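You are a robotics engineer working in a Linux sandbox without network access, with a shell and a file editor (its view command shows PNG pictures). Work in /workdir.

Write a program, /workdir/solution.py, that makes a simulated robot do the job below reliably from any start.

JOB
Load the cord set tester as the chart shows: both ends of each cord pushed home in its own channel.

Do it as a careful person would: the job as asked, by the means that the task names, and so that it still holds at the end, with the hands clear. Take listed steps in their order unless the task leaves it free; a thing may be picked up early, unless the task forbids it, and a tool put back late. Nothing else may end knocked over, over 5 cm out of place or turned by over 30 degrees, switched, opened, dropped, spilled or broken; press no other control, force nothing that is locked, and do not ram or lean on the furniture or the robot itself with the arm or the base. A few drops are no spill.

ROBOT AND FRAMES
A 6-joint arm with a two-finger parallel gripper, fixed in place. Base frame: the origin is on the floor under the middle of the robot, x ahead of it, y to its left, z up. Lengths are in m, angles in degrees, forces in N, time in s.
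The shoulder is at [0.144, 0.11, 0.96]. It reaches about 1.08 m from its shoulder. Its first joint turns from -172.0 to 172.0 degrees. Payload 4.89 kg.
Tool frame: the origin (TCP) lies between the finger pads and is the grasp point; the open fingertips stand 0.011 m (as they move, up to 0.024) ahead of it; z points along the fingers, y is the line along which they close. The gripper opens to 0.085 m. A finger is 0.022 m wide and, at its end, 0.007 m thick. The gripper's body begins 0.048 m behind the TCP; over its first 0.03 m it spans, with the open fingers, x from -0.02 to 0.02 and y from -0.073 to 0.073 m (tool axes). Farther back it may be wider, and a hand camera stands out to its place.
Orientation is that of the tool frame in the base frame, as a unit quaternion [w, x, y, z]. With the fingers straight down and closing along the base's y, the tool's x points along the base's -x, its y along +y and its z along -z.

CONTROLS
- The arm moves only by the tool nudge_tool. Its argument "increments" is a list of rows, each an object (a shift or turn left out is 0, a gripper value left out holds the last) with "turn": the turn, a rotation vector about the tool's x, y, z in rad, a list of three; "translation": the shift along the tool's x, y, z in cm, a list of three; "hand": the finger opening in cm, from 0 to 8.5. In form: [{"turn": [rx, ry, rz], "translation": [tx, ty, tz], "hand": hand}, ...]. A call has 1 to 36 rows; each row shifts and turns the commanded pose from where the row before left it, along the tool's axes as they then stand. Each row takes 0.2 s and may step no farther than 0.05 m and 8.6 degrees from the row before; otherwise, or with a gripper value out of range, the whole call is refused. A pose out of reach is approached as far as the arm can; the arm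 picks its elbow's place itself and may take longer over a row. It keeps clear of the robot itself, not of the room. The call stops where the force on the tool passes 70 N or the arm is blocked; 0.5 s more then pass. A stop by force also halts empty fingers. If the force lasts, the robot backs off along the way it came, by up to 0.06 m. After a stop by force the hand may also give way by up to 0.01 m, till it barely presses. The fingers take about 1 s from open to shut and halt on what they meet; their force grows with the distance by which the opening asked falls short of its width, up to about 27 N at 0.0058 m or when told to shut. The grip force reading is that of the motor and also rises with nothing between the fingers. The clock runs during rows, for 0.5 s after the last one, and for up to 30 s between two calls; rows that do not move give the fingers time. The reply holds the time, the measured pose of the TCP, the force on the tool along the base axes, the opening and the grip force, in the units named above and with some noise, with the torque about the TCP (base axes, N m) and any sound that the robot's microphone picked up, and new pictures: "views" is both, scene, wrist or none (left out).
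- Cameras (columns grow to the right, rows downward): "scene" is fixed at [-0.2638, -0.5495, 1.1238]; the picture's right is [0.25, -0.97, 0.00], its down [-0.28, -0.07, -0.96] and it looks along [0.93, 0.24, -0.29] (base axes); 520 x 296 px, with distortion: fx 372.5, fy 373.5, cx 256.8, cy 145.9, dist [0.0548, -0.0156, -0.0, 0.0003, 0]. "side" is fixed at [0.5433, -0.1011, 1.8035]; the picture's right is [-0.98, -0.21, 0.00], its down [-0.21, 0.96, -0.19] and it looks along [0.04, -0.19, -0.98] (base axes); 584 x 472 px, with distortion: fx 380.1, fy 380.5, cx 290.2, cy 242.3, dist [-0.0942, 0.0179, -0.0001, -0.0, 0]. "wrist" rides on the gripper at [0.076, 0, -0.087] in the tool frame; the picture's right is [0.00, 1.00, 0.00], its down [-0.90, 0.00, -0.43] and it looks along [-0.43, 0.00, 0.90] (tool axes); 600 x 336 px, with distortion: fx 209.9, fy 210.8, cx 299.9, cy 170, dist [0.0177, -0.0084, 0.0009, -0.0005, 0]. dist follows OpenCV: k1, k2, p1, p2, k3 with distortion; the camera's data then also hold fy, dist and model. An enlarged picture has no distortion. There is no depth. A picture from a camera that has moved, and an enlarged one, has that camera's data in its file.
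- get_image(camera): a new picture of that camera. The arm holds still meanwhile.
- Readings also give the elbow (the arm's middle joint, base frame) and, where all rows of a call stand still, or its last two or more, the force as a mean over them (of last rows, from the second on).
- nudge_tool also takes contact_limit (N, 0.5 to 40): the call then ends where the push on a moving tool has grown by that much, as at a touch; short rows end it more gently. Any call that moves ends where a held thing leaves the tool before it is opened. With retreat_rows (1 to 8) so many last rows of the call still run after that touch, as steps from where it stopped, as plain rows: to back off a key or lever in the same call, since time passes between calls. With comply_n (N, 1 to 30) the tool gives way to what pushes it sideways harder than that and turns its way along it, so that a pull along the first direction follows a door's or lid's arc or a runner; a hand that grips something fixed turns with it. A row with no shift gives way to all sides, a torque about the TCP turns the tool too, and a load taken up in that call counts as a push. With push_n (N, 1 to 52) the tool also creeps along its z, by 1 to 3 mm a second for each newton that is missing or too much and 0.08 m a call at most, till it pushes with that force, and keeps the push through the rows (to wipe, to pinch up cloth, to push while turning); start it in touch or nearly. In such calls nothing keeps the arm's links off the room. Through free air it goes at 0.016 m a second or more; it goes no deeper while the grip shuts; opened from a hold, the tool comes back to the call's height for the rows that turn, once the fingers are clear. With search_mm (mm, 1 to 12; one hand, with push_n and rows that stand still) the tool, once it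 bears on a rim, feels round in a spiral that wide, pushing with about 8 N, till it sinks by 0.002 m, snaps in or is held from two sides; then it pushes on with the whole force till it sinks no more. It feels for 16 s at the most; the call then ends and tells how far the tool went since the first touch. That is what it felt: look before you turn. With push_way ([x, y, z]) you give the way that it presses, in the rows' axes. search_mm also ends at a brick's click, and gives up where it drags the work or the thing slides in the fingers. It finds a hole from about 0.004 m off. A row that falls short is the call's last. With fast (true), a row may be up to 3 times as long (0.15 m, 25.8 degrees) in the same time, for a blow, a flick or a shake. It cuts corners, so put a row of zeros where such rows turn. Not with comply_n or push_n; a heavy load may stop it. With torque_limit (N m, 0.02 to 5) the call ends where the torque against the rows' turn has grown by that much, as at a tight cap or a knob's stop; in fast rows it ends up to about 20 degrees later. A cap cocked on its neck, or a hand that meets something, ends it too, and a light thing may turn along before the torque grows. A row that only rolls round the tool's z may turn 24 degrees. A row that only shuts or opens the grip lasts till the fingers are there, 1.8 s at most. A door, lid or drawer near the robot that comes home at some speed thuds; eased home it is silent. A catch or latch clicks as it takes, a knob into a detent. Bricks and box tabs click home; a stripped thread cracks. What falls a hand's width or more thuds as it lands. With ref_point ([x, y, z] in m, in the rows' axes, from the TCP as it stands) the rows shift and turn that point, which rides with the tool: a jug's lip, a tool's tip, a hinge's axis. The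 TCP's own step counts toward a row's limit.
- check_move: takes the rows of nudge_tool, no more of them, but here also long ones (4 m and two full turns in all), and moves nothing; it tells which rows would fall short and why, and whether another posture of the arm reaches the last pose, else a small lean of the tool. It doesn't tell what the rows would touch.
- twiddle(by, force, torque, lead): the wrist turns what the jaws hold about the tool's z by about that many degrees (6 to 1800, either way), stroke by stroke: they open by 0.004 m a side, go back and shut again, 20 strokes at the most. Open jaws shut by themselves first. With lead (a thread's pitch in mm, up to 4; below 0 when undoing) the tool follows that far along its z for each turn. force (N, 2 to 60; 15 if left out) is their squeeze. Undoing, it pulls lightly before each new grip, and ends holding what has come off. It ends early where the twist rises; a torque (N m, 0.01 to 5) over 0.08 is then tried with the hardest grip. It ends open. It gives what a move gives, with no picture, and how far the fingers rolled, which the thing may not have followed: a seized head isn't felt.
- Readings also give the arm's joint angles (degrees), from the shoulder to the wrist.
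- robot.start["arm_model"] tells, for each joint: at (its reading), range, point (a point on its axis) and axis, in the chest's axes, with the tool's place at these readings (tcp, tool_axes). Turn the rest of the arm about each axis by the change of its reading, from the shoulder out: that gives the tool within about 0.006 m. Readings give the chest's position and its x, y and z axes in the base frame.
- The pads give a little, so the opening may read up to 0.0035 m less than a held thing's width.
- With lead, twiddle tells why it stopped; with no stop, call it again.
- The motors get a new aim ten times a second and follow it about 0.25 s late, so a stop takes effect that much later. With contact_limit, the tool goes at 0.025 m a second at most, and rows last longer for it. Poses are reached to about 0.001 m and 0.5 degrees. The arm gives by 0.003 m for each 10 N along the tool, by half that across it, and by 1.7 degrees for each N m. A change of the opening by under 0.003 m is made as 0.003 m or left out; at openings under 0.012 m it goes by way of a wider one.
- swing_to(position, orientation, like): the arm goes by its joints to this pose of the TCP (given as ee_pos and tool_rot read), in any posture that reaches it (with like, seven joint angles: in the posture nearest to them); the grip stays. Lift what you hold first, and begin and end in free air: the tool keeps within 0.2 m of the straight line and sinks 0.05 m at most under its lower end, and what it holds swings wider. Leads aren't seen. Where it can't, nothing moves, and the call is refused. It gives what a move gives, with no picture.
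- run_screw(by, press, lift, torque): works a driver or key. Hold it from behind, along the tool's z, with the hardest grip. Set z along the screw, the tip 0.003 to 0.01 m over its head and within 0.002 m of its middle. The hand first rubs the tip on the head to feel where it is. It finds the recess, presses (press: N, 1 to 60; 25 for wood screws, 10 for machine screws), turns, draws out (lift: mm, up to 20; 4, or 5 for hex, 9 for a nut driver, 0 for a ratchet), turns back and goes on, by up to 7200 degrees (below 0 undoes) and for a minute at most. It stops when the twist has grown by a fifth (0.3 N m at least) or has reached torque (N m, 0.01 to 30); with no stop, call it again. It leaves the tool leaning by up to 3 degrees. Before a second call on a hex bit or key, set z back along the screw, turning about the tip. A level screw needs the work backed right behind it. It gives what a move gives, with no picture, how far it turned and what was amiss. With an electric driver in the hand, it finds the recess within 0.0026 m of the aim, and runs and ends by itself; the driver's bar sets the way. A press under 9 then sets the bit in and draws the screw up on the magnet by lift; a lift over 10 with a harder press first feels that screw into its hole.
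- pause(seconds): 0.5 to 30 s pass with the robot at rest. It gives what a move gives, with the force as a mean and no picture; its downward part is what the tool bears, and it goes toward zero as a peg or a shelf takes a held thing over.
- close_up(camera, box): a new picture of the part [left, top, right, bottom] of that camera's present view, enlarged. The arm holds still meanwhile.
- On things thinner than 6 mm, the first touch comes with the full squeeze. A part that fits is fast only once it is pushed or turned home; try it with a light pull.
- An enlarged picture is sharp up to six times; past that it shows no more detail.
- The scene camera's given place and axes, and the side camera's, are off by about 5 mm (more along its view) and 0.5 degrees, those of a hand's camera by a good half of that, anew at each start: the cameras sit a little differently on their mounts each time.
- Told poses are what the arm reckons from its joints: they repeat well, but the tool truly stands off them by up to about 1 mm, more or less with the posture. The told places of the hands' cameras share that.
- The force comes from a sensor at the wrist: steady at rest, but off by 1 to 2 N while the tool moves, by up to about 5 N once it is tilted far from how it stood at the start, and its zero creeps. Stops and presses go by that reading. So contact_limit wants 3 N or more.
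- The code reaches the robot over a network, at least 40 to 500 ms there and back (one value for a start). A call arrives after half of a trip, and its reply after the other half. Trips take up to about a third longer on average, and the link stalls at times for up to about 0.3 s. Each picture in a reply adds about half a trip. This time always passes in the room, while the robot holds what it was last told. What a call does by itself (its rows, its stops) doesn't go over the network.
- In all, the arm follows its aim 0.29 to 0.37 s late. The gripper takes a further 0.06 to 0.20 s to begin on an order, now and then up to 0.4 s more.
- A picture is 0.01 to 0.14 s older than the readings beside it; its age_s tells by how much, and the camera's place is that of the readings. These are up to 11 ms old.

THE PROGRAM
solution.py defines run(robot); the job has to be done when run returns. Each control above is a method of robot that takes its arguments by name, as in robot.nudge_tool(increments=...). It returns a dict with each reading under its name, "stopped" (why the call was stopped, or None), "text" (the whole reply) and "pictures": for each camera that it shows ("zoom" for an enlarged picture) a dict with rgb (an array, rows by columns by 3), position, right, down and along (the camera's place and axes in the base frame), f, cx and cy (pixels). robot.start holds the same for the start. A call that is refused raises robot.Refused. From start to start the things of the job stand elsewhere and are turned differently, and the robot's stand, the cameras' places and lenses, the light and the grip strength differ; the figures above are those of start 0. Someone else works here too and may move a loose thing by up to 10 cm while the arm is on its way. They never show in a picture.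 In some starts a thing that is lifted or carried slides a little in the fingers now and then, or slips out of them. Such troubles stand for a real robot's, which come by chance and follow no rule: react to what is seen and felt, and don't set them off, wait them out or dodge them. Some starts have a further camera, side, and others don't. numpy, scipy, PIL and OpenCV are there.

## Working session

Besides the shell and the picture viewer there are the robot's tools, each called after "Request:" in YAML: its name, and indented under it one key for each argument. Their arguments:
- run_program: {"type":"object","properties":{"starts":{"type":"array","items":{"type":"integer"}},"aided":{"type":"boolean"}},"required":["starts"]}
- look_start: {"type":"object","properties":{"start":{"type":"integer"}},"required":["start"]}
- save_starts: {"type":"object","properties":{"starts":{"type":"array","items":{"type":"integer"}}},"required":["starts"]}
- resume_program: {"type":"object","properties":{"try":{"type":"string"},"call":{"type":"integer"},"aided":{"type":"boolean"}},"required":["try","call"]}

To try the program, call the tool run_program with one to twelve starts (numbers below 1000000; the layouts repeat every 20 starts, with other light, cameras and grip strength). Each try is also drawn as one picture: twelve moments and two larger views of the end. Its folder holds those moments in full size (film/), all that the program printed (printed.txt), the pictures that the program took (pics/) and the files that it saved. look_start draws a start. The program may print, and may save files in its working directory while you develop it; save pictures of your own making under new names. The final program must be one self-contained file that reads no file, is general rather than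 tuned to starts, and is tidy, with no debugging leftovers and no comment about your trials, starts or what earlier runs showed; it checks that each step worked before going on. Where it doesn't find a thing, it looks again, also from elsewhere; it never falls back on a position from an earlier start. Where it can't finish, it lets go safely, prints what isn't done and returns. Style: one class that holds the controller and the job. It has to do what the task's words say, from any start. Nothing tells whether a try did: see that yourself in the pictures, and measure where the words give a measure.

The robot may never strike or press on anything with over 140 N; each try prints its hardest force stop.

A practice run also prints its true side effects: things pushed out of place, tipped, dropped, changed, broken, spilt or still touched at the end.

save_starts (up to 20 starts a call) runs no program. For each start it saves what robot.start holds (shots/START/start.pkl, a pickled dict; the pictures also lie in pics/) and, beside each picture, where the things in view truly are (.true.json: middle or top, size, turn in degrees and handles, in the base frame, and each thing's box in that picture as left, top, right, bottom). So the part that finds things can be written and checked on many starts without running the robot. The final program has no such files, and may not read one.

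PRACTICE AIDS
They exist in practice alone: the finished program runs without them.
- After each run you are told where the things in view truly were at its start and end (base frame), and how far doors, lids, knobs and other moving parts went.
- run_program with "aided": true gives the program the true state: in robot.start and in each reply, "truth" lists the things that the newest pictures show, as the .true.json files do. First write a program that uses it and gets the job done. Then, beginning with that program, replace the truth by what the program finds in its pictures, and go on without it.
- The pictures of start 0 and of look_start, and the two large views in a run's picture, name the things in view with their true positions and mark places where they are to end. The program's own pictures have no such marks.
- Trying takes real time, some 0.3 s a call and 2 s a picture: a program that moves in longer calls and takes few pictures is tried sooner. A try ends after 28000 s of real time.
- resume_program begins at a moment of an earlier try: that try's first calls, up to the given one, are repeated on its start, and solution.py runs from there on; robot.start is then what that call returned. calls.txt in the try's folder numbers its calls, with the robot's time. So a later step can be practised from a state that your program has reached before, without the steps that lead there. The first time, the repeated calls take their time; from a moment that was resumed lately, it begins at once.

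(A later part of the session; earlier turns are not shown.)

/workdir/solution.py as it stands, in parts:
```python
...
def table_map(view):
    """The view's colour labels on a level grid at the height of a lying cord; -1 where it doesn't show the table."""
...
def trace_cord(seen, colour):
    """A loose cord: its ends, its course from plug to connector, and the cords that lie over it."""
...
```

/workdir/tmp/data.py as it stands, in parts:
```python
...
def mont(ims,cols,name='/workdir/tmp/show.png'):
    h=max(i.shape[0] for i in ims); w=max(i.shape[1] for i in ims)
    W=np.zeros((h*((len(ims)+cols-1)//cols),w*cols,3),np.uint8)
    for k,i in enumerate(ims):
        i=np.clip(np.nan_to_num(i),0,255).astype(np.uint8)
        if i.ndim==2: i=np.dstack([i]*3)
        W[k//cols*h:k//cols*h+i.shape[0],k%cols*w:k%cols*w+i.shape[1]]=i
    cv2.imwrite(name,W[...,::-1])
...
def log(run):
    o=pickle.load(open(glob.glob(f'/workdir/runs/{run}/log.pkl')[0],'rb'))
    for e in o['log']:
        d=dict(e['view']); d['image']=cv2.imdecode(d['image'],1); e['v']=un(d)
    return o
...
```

```bash
cd /workdir && ls; ls runs 2>/dev/null | tail -5; cat tmp/pk.py tmp/data.py tmp/dv.py; python3 tmp/seq.py 016
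```

```text
mk.sh
pics
runs
shots
solution.py
src
src_v1
start0
tmp
016_start108
016_start109
016_start110
016_start114
016_start119
"""pk.py run:t[,t..] ...: pictures nearest to given times"""
from data import *
ims=[]
for a in sys.argv[1:]:
    r,ts=a.split(':'); o=log(r)
    for t in ts.split(','):
        e=min(o['log'],key=lambda e:abs(e['t']-float(t))); who=[w for w in e['who'] if w not in('w','look_close','<listcomp>','<genexpr>')]
        im=np.ascontiguousarray(e['v'].image.astype(np.uint8)[::-1,::-1]); cv2.putText(im,'%s %.0f %s'%(r.split('t')[-1],e['t'],who[0]),(3,14),0,0.5,(0,255,0),1); ims.append(im)
mont(ims,3)
import sys,pickle,glob,numpy as np,cv2
sys.path.insert(0,'/workdir')
from types import SimpleNamespace
def un(d):
    v=SimpleNamespace(**d); v.image=v.image.astype(np.float32); return v
def load(s):
    f=sorted(glob.glob(f'/workdir/runs/0*_start{s}/out.pkl'))[-1]
    return pickle.load(open(f,'rb'))
def mont(ims,cols,name='/workdir/tmp/show.png'):
    h=max(i.shape[0] for i in ims); w=max(i.shape[1] for i in ims)
    W=np.zeros((h*((len(ims)+cols-1)//cols),w*cols,3),np.uint8)
    for k,i in enumerate(ims):
        i=np.clip(np.nan_to_num(i),0,255).astype(np.uint8)
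        if i.ndim==2: i=np.dstack([i]*3)
        W[k//cols*h:k//cols*h+i.shape[0],k%cols*w:k%cols*w+i.shape[1]]=i
    cv2.imwrite(name,W[...,::-1])
import json
def pic(f):
    d=json.load(open(f[:-4]+'.json')); d['rgb']=cv2.imread(f)[...,::-1].copy(); return d
def log(run):
    o=pickle.load(open(glob.glob(f'/workdir/runs/{run}/log.pkl')[0],'rb'))
    for e in o['log']:
        d=dict(e['view']); d['image']=cv2.imdecode(d['image'],1); e['v']=un(d)
    return o
PAL=np.array([[255,255,255],[255,140,0],[0,0,0],[255,0,0],[255,255,0],[60,110,170],[70,140,100],[120,200,150],[128,128,128],[90,0,90]],np.uint8)
def mapof(v):
    import solution as S
    return S.table_map(v)
"""dv.py run pattern [n0 n1]: the middle survey picture after each matching log line, with the close look before"""
from data import *
import re
ims=[]
r,pat=sys.argv[1:3]; n0,n1=map(int,sys.argv[3:5]) if len(sys.argv)>3 else (0,6)
o=log(r); L=open(glob.glob(f'/workdir/runs/{r}/log.txt')[0]).read()
for m in list(re.finditer(r't(\d+) '+pat,L))[n0:n1]:
    t=float(m.group(1))
    b=[e for e in o['log'] if e['t']<t][-1]
    es=[e for e in o['log'] if e['t']>t and 'look_down' in e['who']][:3]
    for e in [b]+es[1:2]:
        im=np.ascontiguousarray(e['v'].image.astype(np.uint8)[::-1,::-1]); im=cv2.resize(im,None,fx=.75,fy=.75,interpolation=cv2.INTER_AREA); cv2.putText(im,'%s %.0f'%(r.split('t')[-1],e['t']),(3,245),0,0.5,(255,255,255),1); ims.append(im)
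mont(ims,4)
016_start100 | 34:w-0.36 | 75:o0.443 | 114:r0.125 + + | 200:y0.25 + + | 287:o-0.12 + + | 380:b0.0 + + | 469:w-0.25 + +
016_start101 | 36:b-0.49 | 77:w-0.25 + + | 161:o-0.36 | 201:r0.125 + + | 284:y0.25 + + | 369:o-0.12 + fail440 + | 478:b0.0 fail525 + +
016_start103 | 44:w-0.43 | 92:b0.0 + + | 192:o-0.29 | 238:r0.125 + + | 344:y0.25 + + | 444:o-0.12 + + | 542:w-0.25 + +
016_start104 | 41:w-0.45 | 85:b0.0 + + | 179:o-0.30 | 225:r0.125 + + | 316:y0.25 + + | 410:o-0.12 fail455 + + | 522:w-0.25 + +
016_start105 | 33:w0.403 | 74:b0.0 + + | 158:o-0.39 | 199:r0.125 + + | 280:y0.25 + + | 363:o-0.12 + + | 449:w-0.25 + p-13 fail516 +
016_start106 | 44:w-0.43 | 91:b0.0 + + | 194:w-0.25 + + | 294:o-0.42 | 340:r0.125 + + | 443:y0.25 + + | 545:o-0.12 + +
016_start107 | 36:w-0.40 | 79:r0.448 | 117:y0.25 + + | 207:o-0.12 + + | 293:b0.0 + + | 381:w-0.25 + + | 464:r0.125 + +
016_start108 | 40:w-0.44 | 85:o0.418 | 126:r0.125 + + | 220:y0.25 + + | 315:o-0.12 + + | 414:b0.0 + + | 507:w-0.25 + +
016_start109 | 38:w-0.44 | 83:b0.0 + + | 177:o0.424 | 218:r0.125 + + | 309:y0.25 noloop | 327:y0.25 noloop | 381:STRETCH-y | 390:w-0.25 + + | 482:y0.25 noloop | 507:y0.25 noloop | 566:STRETCH-y | 583:o-0.12 + + | 720:STRETCH-y | 776:STRETCH-y | 785:y0.25 noloop | 801:y0.25 noloop | 854:STRETCH-y | 910:STRETCH-y | 965:STRETCH-y | 1021:STRETCH-y | 1030:y0.25 noloop | 1047:y0.25 noloop | 1089:STRETCH-y | 1098:y0.25 noloop | 1115:y0.25 noloop | 1158:STRETCH-y | 1167:y0.25 noloop | 1182:y0.25 noloop | 1220:STRETCH-y | 1234:y0.25 noloop | 1296:STRETCH-y | 1305:y0.25 noloop | 1321:y0.25 noloop | 1360:STRETCH-y | 1370:y0.25 noloop | 1386:y0.25 noloop | 1430:STRETCH-y | 1439:y0.25 noloop | 1457:y0.25 noloop | 1494:STRETCH-y
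016_start110 | 33:w-0.48 | 74:b0.0 + + | 161:o-0.31 | 203:r0.125 + fail266 + | 302:y0.25 + + | 386:o-0.12 + + | 466:w-0.25 + +
016_start114 | 35:o0.418 | 75:r0.125 + fail142 + | 179:y0.25 + + | 266:w-0.15 | 302:b0.0 + + | 388:w-0.25 + + | 469:o-0.12 + +
016_start119 | 36:w-0.44 | 79:b0.0 nolane114 unplug121 | 129:b0.0 + + | 213:o0.428 | 252:r0.125 + + | 338:y0.25 + + | 425:w-0.25 + + | 510:o-0.12 + +
```

```bash
cd /workdir && sed -n 1,140p runs/016_start109/log.txt | grep -v '^      ' | cut -c1-200 | head -90; cd tmp; python3 -c "
from data import *
o=log('016_start109')
for e in o['log']:
    if e['t']<600: print(round(e['t']),[w for w in e['who'] if w not in('w','look_close','<listcomp>','<genexpr>')][:2],end='; ')
"
```

```text
t25 calibrate [] -> True 
t29 consult_chart [] -> ['white', 'orange', 'black', 'red', 'yellow'] 
t38 survey  -> [['white', 'orange', 'black', 'red', 'yellow'], ['white', 'orange', 'black', 'red', 'yellow']] 
t38 next_move  -> ['white', -0.4403] 
t54 take_loop  -> 1.5708 open 4.0
t74 carry ['white', -0.4403] -> True 
t83 survey  -> [['white', 'orange', 'black', 'red', 'yellow'], ['white', 'orange', 'black', 'red', 'yellow']] 
t83 next_move  -> ['black', 0.0] 
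t98 take_loop  -> 1.5708 open 3.3
t116 carry ['black', 0.0] -> True 
t120 find_in_lane ['black'] -> plug [ -52.8 -123.1    9. ] 12° s0.84 
t128 take_end ['plug', array([ -52.8, -123.1,    9. ])] -> True open 24.1
t128 gauge_grip ['plug [ -52.8 -123.1    9. ] 12° s0.84'] -> True pitch -0.5 grip [ 0.6  0.2 18.4]
     t135 stop:  heard: None F [-0.3 -1.1  0.4] open 0.0241 y -11.0
     t138 stop:  heard: snap F [ -0.3 -19.    4.4] open 0.0241 y 0.8
t139 push_home ['black', 'plug'] -> True 
t144 find_in_lane ['black'] -> connector [  52.7 -113.2    8. ] -28° s0.87 
t153 take_end ['connector', array([  52.7, -113.2,    8. ])] -> True open 20.8
t153 gauge_grip ['connector [  52.7 -113.2    8. ] -28° s0.87'] -> True pitch 0.0 grip [-2.5  0.2 19.7]
     t160 stop:  heard: None F [ 0.  -4.1  2.5] open 0.0208 y -11.9
     t163 stop:  heard: snap F [  0.6 -17.5   3.8] open 0.0208 y 0.7
t164 push_home ['black', 'connector'] -> True 
t177 survey  -> [['white', 'orange', 'red', 'yellow'], ['white', 'orange', 'red', 'yellow']] 
t177 next_move  -> ['orange', 0.4247] 
t191 take_loop  -> 1.5708 open 4.3
t208 carry ['orange', 0.4247] -> True 
t218 survey  -> [['white', 'orange', 'red', 'yellow'], ['white', 'orange', 'red', 'yellow']] 
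t218 next_move  -> ['red', 0.125] 
t232 take_loop  -> -1.5708 open 4.0
t248 carry ['red', 0.125] -> True 
t252 find_in_lane ['red'] -> plug [ 84.4 -96.1   9. ] 14° s0.88 
t260 take_end ['plug', array([ 84.4, -96.1,   9. ])] -> True open 24.1
t260 gauge_grip ['plug [ 84.4 -96.1   9. ] 14° s0.88'] -> True pitch 0.0 grip [-1.7  0.3 18.5]
     t268 stop:  heard: None F [-0.6 -1.3  0.7] open 0.0241 y -11.4
     t270 stop:  heard: snap F [ -2.6 -18.3   2.4] open 0.0241 y 0.9
t272 push_home ['red', 'plug'] -> True 
t277 find_in_lane ['red'] -> connector [173.2 -92.8   8. ] -22° s0.90 
t286 take_end ['connector', array([173.2, -92.8,   8. ])] -> True open 21.1
t286 gauge_grip ['connector [173.2 -92.8   8. ] -22° s0.90'] -> True pitch 0.0 grip [-2.   0.5 19.8]
     t293 stop:  heard: None F [-1.8 -1.1  0.4] open 0.0211 y -10.6
     t295 stop:  heard: snap F [ -2.3 -16.5   3.6] open 0.0211 y 1.4
t296 push_home ['red', 'connector'] -> True 
t309 survey  -> [['white', 'orange', 'yellow'], ['white', 'orange', 'yellow']] 
t309 next_move  -> ['yellow', 0.25] 
t316 take_loop  -> None open 24.1
t316 carry ['yellow', 0.25] -> False 
t327 survey  -> [['white', 'orange', 'yellow'], ['white', 'orange', 'yellow']] 
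t327 next_move  -> ['yellow', 0.25] 
t334 take_loop  -> None open 23.8
t334 carry ['yellow', 0.25] -> False 
t345 survey  -> [['white', 'orange', 'yellow'], ['white', 'orange', 'yellow']] 
t381 stretch_out ['yellow', array([-175.1, -113.7,    2.3])] -> None 
t390 survey  -> [['white', 'orange', 'yellow'], ['white', 'orange', 'yellow']] 
t390 next_move  -> ['white', -0.25] 
t404 take_loop  -> 1.5708 open 4.0
t420 carry ['white', -0.25] -> True 
t424 find_in_lane ['white'] -> plug [-284.8  -96.3    9. ] 6° s0.93 
t432 take_end ['plug', array([-284.8,  -96.3,    9. ])] -> True open 24.1
t432 gauge_grip ['plug [-284.8  -96.3    9. ] 6° s0.93'] -> True pitch -0.5 grip [-1.7  0.3 18.1]
     t439 stop:  heard: None F [ 1.1 -2.5 -0.5] open 0.0241 y -11.1
     t442 stop:  heard: snap F [  2.3 -18.1   3.8] open 0.0241 y 0.6
t443 push_home ['white', 'plug'] -> True 
t450 find_in_lane ['white'] -> connector [-202.9  -88.6    8. ] -20° s0.93 
t458 take_end ['connector', array([-202.9,  -88.6,    8. ])] -> True open 20.8
t458 gauge_grip ['connector [-202.9  -88.6    8. ] -20° s0.93'] -> True pitch 0.0 grip [-0.9  0.2 19.8]
     t465 stop:  heard: None F [-0.3 -1.6 -0.1] open 0.0208 y -11.1
     t468 stop:  heard: snap F [  0.6 -20.7   3.3] open 0.0208 y 1.0
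t469 push_home ['white', 'connector'] -> True 
t482 survey  -> [['orange', 'yellow'], ['orange', 'yellow']] 
t482 next_move  -> ['yellow', 0.25] 
t498 take_loop  -> None open 24.1
t498 carry ['yellow', 0.25] -> False 
t507 survey  -> [['orange', 'yellow'], ['orange', 'yellow']] 
t507 next_move  -> ['yellow', 0.25] 
t523 take_loop  -> None open 24.1
t523 carry ['yellow', 0.25] -> False 
t531 survey  -> [['orange', 'yellow'], ['orange', 'yellow']] 
t566 stretch_out ['yellow', array([  23.8, -179.5,    2.3])] -> None 
t583 survey  -> [['orange', 'yellow'], ['orange', 'yellow']] 
t583 next_move  -> ['orange', -0.125] 
t595 take_loop  -> -1.5708 open 4.0
t616 carry ['orange', -0.125] -> True 
t620 find_in_lane ['orange'] -> plug [-159.6  -91.9    9. ] -2° s0.90 
t628 take_end ['plug', array([-159.6,  -91.9,    9. ])] -> True open 24.1
t628 gauge_grip ['plug [-159.6  -91.9    9. ] -2° s0.90'] -> True pitch 0.0 grip [-1.   0.4 18.9]
     t635 stop:  heard: None F [ 0.8 -0.4 -0.2] open 0.0241 y -11.6
     t638 stop:  heard: snap F [  2.4 -20.4   2.5] open 0.0241 y 0.9
t639 push_home ['orange', 'plug'] -> True 
t645 find_in_lane ['orange'] -> connector [-76.5 -89.    8. ] -22° s0.92 
t653 take_end ['connector', array([-76.5, -89. ,   8. ])] -> True open 21.1
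0 ['find_tester', 'work']; 3 ['find_tester', 'work']; 5 ['calibrate', 'find_tester']; 8 ['calibrate', 'find_tester']; 11 ['calibrate', 'find_tester']; 14 ['calibrate', 'find_tester']; 17 ['calibrate', 'find_tester']; 19 ['calibrate', 'find_tester']; 22 ['calibrate', 'find_tester']; 25 ['calibrate', 'find_tester']; 29 ['consult_chart', 'work']; 32 ['look_down', 'survey']; 36 ['look_down', 'survey']; 38 ['look_down', 'survey']; 46 ['take_loop', 'carry']; 77 ['look_down', 'survey']; 80 ['look_down', 'survey']; 83 ['look_down', 'survey']; 90 ['take_loop', 'carry']; 120 ['look_down', 'find_in_lane']; 128 ['gauge_grip', 'plug_end']; 132 ['take_aim', 'push_home']; 141 ['seat_gap', 'plug_end']; 144 ['look_down', 'find_in_lane']; 153 ['gauge_grip', 'plug_end']; 157 ['take_aim', 'push_home']; 167 ['seat_gap', 'plug_end']; 172 ['look_down', 'survey']; 174 ['look_down', 'survey']; 177 ['look_down', 'survey']; 184 ['take_loop', 'carry']; 212 ['look_down', 'survey']; 215 ['look_down', 'survey']; 218 ['look_down', 'survey']; 225 ['take_loop', 'carry']; 252 ['look_down', 'find_in_lane']; 260 ['gauge_grip', 'plug_end']; 264 ['take_aim', 'push_home']; 274 ['seat_gap', 'plug_end']; 277 ['look_down', 'find_in_lane']; 286 ['gauge_grip', 'plug_end']; 289 ['take_aim', 'push_home']; 298 ['seat_gap', 'plug_end']; 303 ['look_down', 'survey']; 306 ['look_down', 'survey']; 309 ['look_down', 'survey']; 316 ['take_loop', 'carry']; 321 ['look_down', 'survey']; 324 ['look_down', 'survey']; 327 ['look_down', 'survey']; 334 ['take_loop', 'carry']; 340 ['look_down', 'survey']; 342 ['look_down', 'survey']; 345 ['look_down', 'survey']; 351 ['look_down', 'stretch_out']; 384 ['look_down', 'survey']; 387 ['look_down', 'survey']; 390 ['look_down', 'survey']; 396 ['take_loop', 'carry']; 424 ['look_down', 'find_in_lane'];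 432 ['gauge_grip', 'plug_end']; 436 ['take_aim', 'push_home']; 446 ['seat_gap', 'plug_end']; 450 ['look_down', 'find_in_lane']; 458 ['gauge_grip', 'plug_end']; 461 ['take_aim', 'push_home']; 471 ['seat_gap', 'plug_end']; 476 ['look_down', 'survey']; 479 ['look_down', 'survey']; 482 ['look_down', 'survey']; 487 ['take_loop', 'carry']; 501 ['look_down', 'survey']; 504 ['look_down', 'survey']; 507 ['look_down', 'survey']; 512 ['take_loop', 'carry']; 525 ['look_down', 'survey']; 528 ['look_down', 'survey']; 531 ['look_down', 'survey']; 536 ['look_down', 'stretch_out']; 569 ['look_down', 'survey']; 572 ['look_down', 'survey']; 575 ['look_down', 'survey']; 580 ['look_down', 'survey']; 583 ['look_down', 'survey']; 588 ['take_loop', 'carry']; 
```

```bash
cd /workdir/tmp; python3 pk.py 016_start109:36,46,80,316,351,387,487,504,512
```

```text
(no output)
```

View /workdir/tmp/show.png

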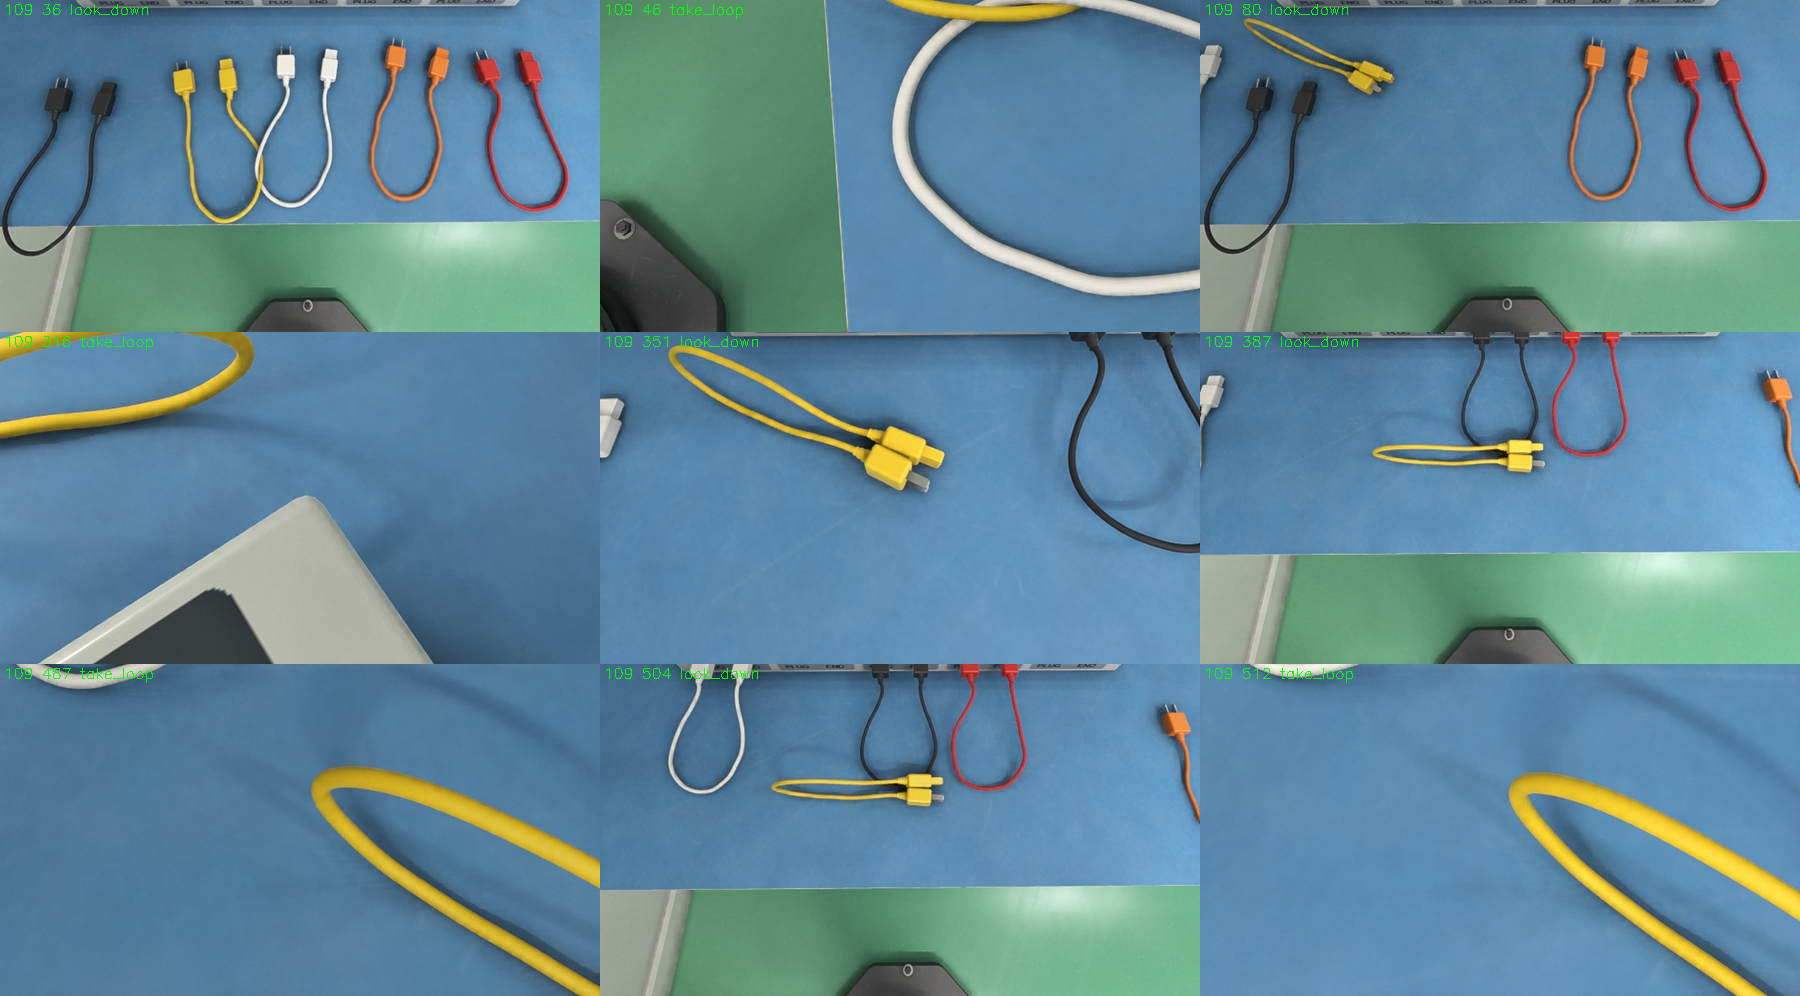

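```bash
cd /workdir/tmp; cat tt.py; ls ../runs | tr '\n' ' '; ls ../runs/*/out.pkl | tr '\n' ' '
```

```text
"""tt.py runs: re-trace all survey pictures and compare with the old code"""
from data import *
import solution as S, time
for r in sys.argv[1:]:
    o=log(r); es=[e for e in o['log'] if 'survey' in e['who'] or '<listcomp>' in e['who']][:3]
    t=time.time(); maps=[S.table_map(e['v']) for e in es]
    print(r,[m.labels.shape for m in maps],{k:round(v,3) for k,v in vars(S.table_edges(maps)).items()},[''.join(c[0] for c in S.COLOURS if S.trace_cord(m,c)) for m in maps],round(time.time()-t,1))
003_start0 004_start0 005_start0 006_start0 007_start0 008_start0 008_start1 008_start2 009_start10 009_start11 009_start12 009_start13 009_start14 009_start3 009_start4 009_start5 009_start6 009_start7 009_start8 009_start9 010_start1 011_start11 011_start12 011_start13 011_start2 012_start15 012_start16 012_start17 012_start18 012_start19 013_start20 013_start23 013_start27 013_start31 014_start20 014_start23 014_start27 014_start31 015_start20 015_start23 015_start27 015_start31 016_start100 016_start101 016_start103 016_start104 016_start105 016_start106 016_start107 016_start108 016_start109 016_start110 016_start114 016_start119 ../runs/008_start0/out.pkl ../runs/008_start1/out.pkl ../runs/008_start2/out.pkl ../runs/009_start10/out.pkl ../runs/009_start11/out.pkl ../runs/009_start12/out.pkl ../runs/009_start13/out.pkl ../runs/009_start14/out.pkl ../runs/009_start3/out.pkl ../runs/009_start4/out.pkl ../runs/009_start5/out.pkl ../runs/009_start6/out.pkl ../runs/009_start7/out.pkl ../runs/009_start8/out.pkl ../runs/009_start9/out.pkl 
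```

```bash
cd /workdir/tmp; cat > ov.py <<'E'
from data import *
import solution as S
runs='016_start100 016_start101 011_start2 016_start103 016_start104 016_start105 016_start106 016_start107 016_start108 016_start109 016_start110 011_start11 011_start12 011_start13 016_start114 012_start15 012_start16 012_start17 012_start18 016_start119'.split()
ims=[]
for r in runs:
    o=log(r); es=[e for e in o['log'] if 'survey' in e['who'] or '<listcomp>' in e['who']][:3]
    maps=[S.table_map(e['v']) for e in es]
    res={}
    for c in S.COLOURS:
        for m in (maps[1],maps[0],maps[2]):
            k=S.trace_cord(m,c)
            if k: res[c[0]]=''.join(u[0] for u in k.under); break
    print(r,res)
    im=np.ascontiguousarray(es[1]['v'].image.astype(np.uint8)[::-1,::-1]); im=cv2.resize(im,None,fx=.75,fy=.75,interpolation=cv2.INTER_AREA); cv2.putText(im,r,(3,245),0,0.5,(255,255,255),1); ims.append(im)
mont(ims,4)
E
python3 ov.py
```

```text
016_start100 {'w': '', 'o': '', 'b': '', 'r': '', 'y': ''}
016_start101 {'w': '', 'o': '', 'b': '', 'r': '', 'y': ''}
011_start2 {'w': '', 'o': '', 'b': '', 'r': '', 'y': ''}
016_start103 {'w': '', 'o': '', 'b': '', 'r': 'b', 'y': ''}
016_start104 {'w': '', 'o': '', 'b': '', 'r': '', 'y': ''}
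016_start105 {'w': '', 'o': '', 'b': '', 'r': '', 'y': 'b'}
016_start106 {'w': '', 'o': '', 'b': '', 'r': '', 'y': ''}
016_start107 {'w': '', 'o': '', 'b': '', 'r': 'b', 'y': 'w'}
016_start108 {'w': '', 'o': '', 'b': '', 'r': '', 'y': ''}
016_start109 {'w': 'y', 'o': '', 'b': '', 'r': '', 'y': 'w'}
016_start110 {'w': '', 'o': '', 'b': '', 'r': '', 'y': ''}
011_start11 {'w': 'o', 'o': 'w', 'b': '', 'r': '', 'y': ''}
011_start12 {'w': 'o', 'o': '', 'b': 'y', 'r': 'b', 'y': 'b'}
011_start13 {'w': '', 'o': 'r', 'b': '', 'r': 'o', 'y': 'b'}
016_start114 {'w': 'y', 'o': '', 'b': '', 'r': '', 'y': ''}
012_start15 {'w': '', 'o': '', 'b': '', 'r': '', 'y': ''}
012_start16 {'w': '', 'o': '', 'b': '', 'r': '', 'y': ''}
012_start17 {'w': '', 'o': '', 'b': '', 'r': '', 'y': ''}
012_start18 {'w': '', 'o': '', 'b': '', 'r': '', 'y': ''}
016_start119 {'w': '', 'o': '', 'b': 'y', 'r': '', 'y': 'b'}
```

View /workdir/tmp/show.png

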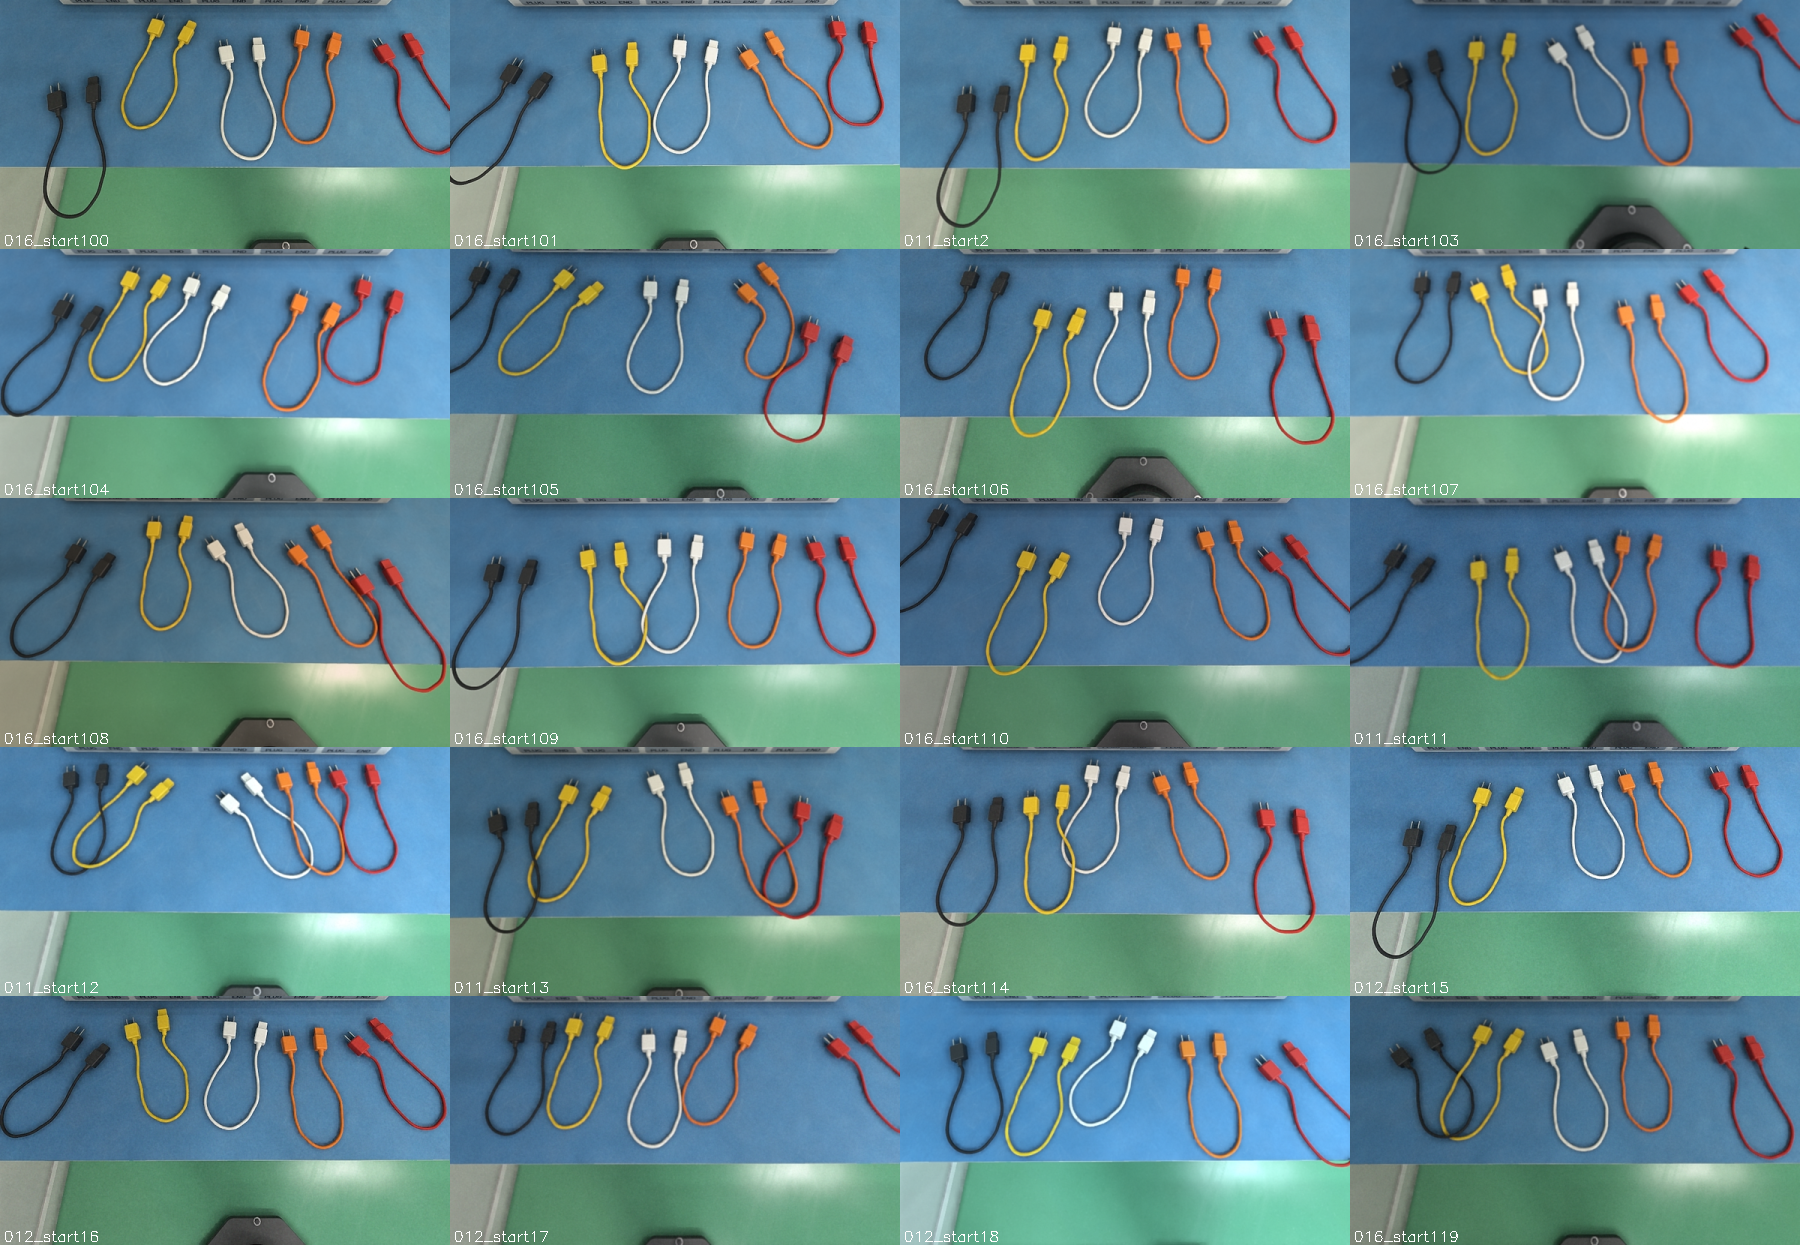

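```bash
cd /workdir/tmp; python3 seq.py 011 2>/dev/null || (cd ..; python3 tmp/seq.py 011); cd ..; python3 tmp/seq.py 012; python3 tmp/seq.py 015; cd tmp; for r in 011_start11 011_start12 011_start13 012_start19 016_start119; do echo $r; grep -E "carry|next_move" ../runs/$r/log.txt | cut -c1-60 | tr '\n' ';'; echo; done
```

```text
011_start2 | 37:o0.428 | 77:r0.125 + + | 161:y0.25 + + | 247:o-0.12 + + | 333:w0.403 | 372:b0.0 + miss434 + | 464:w-0.25 + +
011_start11 | 34:w0.424 | 73:o-0.03 noloop | 88:o-0.02 | 128:r0.125 + + | 203:o-0.00 | 237:y0.25 + + | 316:o-0.12 miss355 miss362 miss369 miss376 miss384 miss391 miss398 miss405 miss413 miss420 unplug420 | 427:o-0.12 + + | 502:b0.0 + + | 581:w-0.25 + +
011_start12 | 34:o-0.43 | 77:w0.409 | 116:b0.0 + + | 195:r0.125 + fail262 + | 298:y0.25 nolane332 unplug332 | 339:w-0.25 + + | 425:o-0.12 + + | 504:y0.25 + +
011_start13 | 38:w-0.44 | 82:b0.0 + + | 169:o-0.30 | 211:r0.125 + + | 296:y0.25 fail340 + + | 402:o-0.12 + + | 485:w-0.25 + +
012_start15 | 36:w0.428 | 76:b0.0 + fail138 + | 175:o-0.28 | 216:r0.125 fail256 + + | 314:y0.25 + + | 397:o-0.12 LOST420 | 431:w-0.25 fail476 + + | 534:o-0.12 + +
012_start16 | 37:w-0.46 | 77:b0.0 + + | 162:o-0.30 | 202:r0.125 + + | 282:y0.25 fail324 + + | 382:o-0.12 + + | 460:w-0.25 + +
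012_start17 | 43:w-0.43 | 87:o-0.05 | 129:r0.125 + + | 221:y0.25 + + | 315:o-0.12 + + | 404:b0.0 + + | 496:w-0.25 + +
012_start18 | 45:w0.443 | 87:b0.0 + + | 176:o-0.28 | 219:r0.125 + + | 305:y0.25 + + | 393:o-0.12 + + | 477:w-0.25 + +
012_start19 | 47:w-0.44 | 92:b0.0 + miss172 + | 207:w-0.25 + + | 314:o-0.42 | 372:r0.125 + + | 473:y0.25 + + | 565:o-0.12 + +
015_start20 | 34:w-0.36 DROP | 72:o0.443 | 109:r0.125 DROP | 184:STRETCH-r | 192:r0.125 + + | 281:y0.25 DROP | 312:y0.25 + + | 396:b0.0 + + | 478:w-0.25 + + | 556:o-0.12 + +
015_start23 | 35:w-0.43 DROP | 72:b0.0 + + | 160:w-0.48 | 201:o-0.32 DROP | 237:r0.125 + + | 322:o-0.32 DROP | 383:STRETCH-o | 392:y0.25 noloop | 416:y0.25 noloop | 471:STRETCH-y | 479:y0.25 p-10 + + | 568:w-0.25 + + | 654:o-0.12 + +
015_start27 | 42:w-0.40 DROP | 86:o0.42 | 130:r0.125 DROP | 166:r0.125 DROP | 242:STRETCH-r | 251:r0.125 + + | 343:y0.25 fail393 + + | 461:o-0.12 + + | 561:b0.0 + + | 655:w-0.25 + +
015_start31 | 39:w0.424 DROP | 121:STRETCH-w | 131:w0.424 | 178:o-0.02 DROP | 257:STRETCH-o | 267:o-0.02 DROP | 303:r0.125 + + | 394:y0.25 + + | 490:o-0.12 + + | 582:b0.0 + + | 676:w-0.25 + +
011_start11
t34 next_move  -> ['white', 0.4247] ;t64 carry ['white', 0.4247] -> True ;t73 next_move  -> ['orange', -0.0303] ;t80 carry ['orange', -0.0303] -> False ;t88 next_move  -> ['orange', -0.0253] ;t120 carry ['orange', -0.0253] -> True ;t128 next_move  -> ['red', 0.125] ;t154 carry ['red', 0.125] -> True ;t203 next_move  -> ['orange', -0.0053] ;t229 carry ['orange', -0.0053] -> True ;t237 next_move  -> ['yellow', 0.25] ;t266 carry ['yellow', 0.25] -> True ;t316 next_move  -> ['orange', -0.125] ;t346 carry ['orange', -0.125] -> True ;t427 next_move  -> ['orange', -0.125] ;t452 carry ['orange', -0.125] -> True ;t502 next_move  -> ['black', 0.0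] ;t531 carry ['black', 0.0] -> True ;t581 next_move  -> ['white', -0.25] ;t614 carry ['white', -0.25] -> True ;
011_start12
t34 next_move  -> ['orange', -0.4308] ;t69 carry ['orange', -0.4308] -> True ;t77 next_move  -> ['white', 0.4092] ;t107 carry ['white', 0.4092] -> True ;t116 next_move  -> ['black', 0.0] ;t144 carry ['black', 0.0] -> True ;t195 next_move  -> ['red', 0.125] ;t222 carry ['red', 0.125] -> True ;t298 next_move  -> ['yellow', 0.25] ;t328 carry ['yellow', 0.25] -> True ;t339 next_move  -> ['white', -0.25] ;t374 carry ['white', -0.25] -> True ;t425 next_move  -> ['orange', -0.125] ;t454 carry ['orange', -0.125] -> True ;t504 next_move  -> ['yellow', 0.25] ;t528 carry ['yellow', 0.25] -> True ;
011_start13
t38 next_move  -> ['white', -0.4411] ;t72 carry ['white', -0.4411] -> True ;t82 next_move  -> ['black', 0.0] ;t113 carry ['black', 0.0] -> True ;t169 next_move  -> ['orange', -0.3061] ;t202 carry ['orange', -0.3061] -> True ;t211 next_move  -> ['red', 0.125] ;t240 carry ['red', 0.125] -> True ;t296 next_move  -> ['yellow', 0.25] ;t327 carry ['yellow', 0.25] -> True ;t402 next_move  -> ['orange', -0.125] ;t429 carry ['orange', -0.125] -> True ;t485 next_move  -> ['white', -0.25] ;t514 carry ['white', -0.25] -> True ;
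012_start19
t47 next_move  -> ['white', -0.4415] ;t82 carry ['white', -0.4415] -> True ;t92 next_move  -> ['black', 0.0] ;t126 carry ['black', 0.0] -> True ;t207 next_move  -> ['white', -0.25] ;t240 carry ['white', -0.25] -> True ;t314 next_move  -> ['orange', -0.4265] ;t347 carry ['orange', -0.4265] -> True ;t372 next_move  -> ['red', 0.125] ;t400 carry ['red', 0.125] -> True ;t473 next_move  -> ['yellow', 0.25] ;t505 carry ['yellow', 0.25] -> True ;t565 next_move  -> ['orange', -0.125] ;t594 carry ['orange', -0.125] -> True ;
016_start119
t36 next_move  -> ['white', -0.4413] ;t71 carry ['white', -0.4413] -> True ;t79 next_move  -> ['black', 0.0] ;t110 carry ['black', 0.0] -> True ;t129 next_move  -> ['black', 0.0] ;t157 carry ['black', 0.025] -> True ;t213 next_move  -> ['orange', 0.4287] ;t243 carry ['orange', 0.4287] -> True ;t252 next_move  -> ['red', 0.125] ;t283 carry ['red', 0.125] -> True ;t338 next_move  -> ['yellow', 0.25] ;t369 carry ['yellow', 0.25] -> True ;t425 next_move  -> ['white', -0.25] ;t453 carry ['white', -0.25] -> True ;t510 next_move  -> ['orange', -0.125] ;t541 carry ['orange', -0.125] -> True ;
```

```bash
cd /workdir/tmp; python3 pk.py 011_start11:31,70,125 011_start12:34,74,190 011_start13:166,207,211 016_start119:76,79,126 012_start19:88,92,203
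```

```text
(no output)
```

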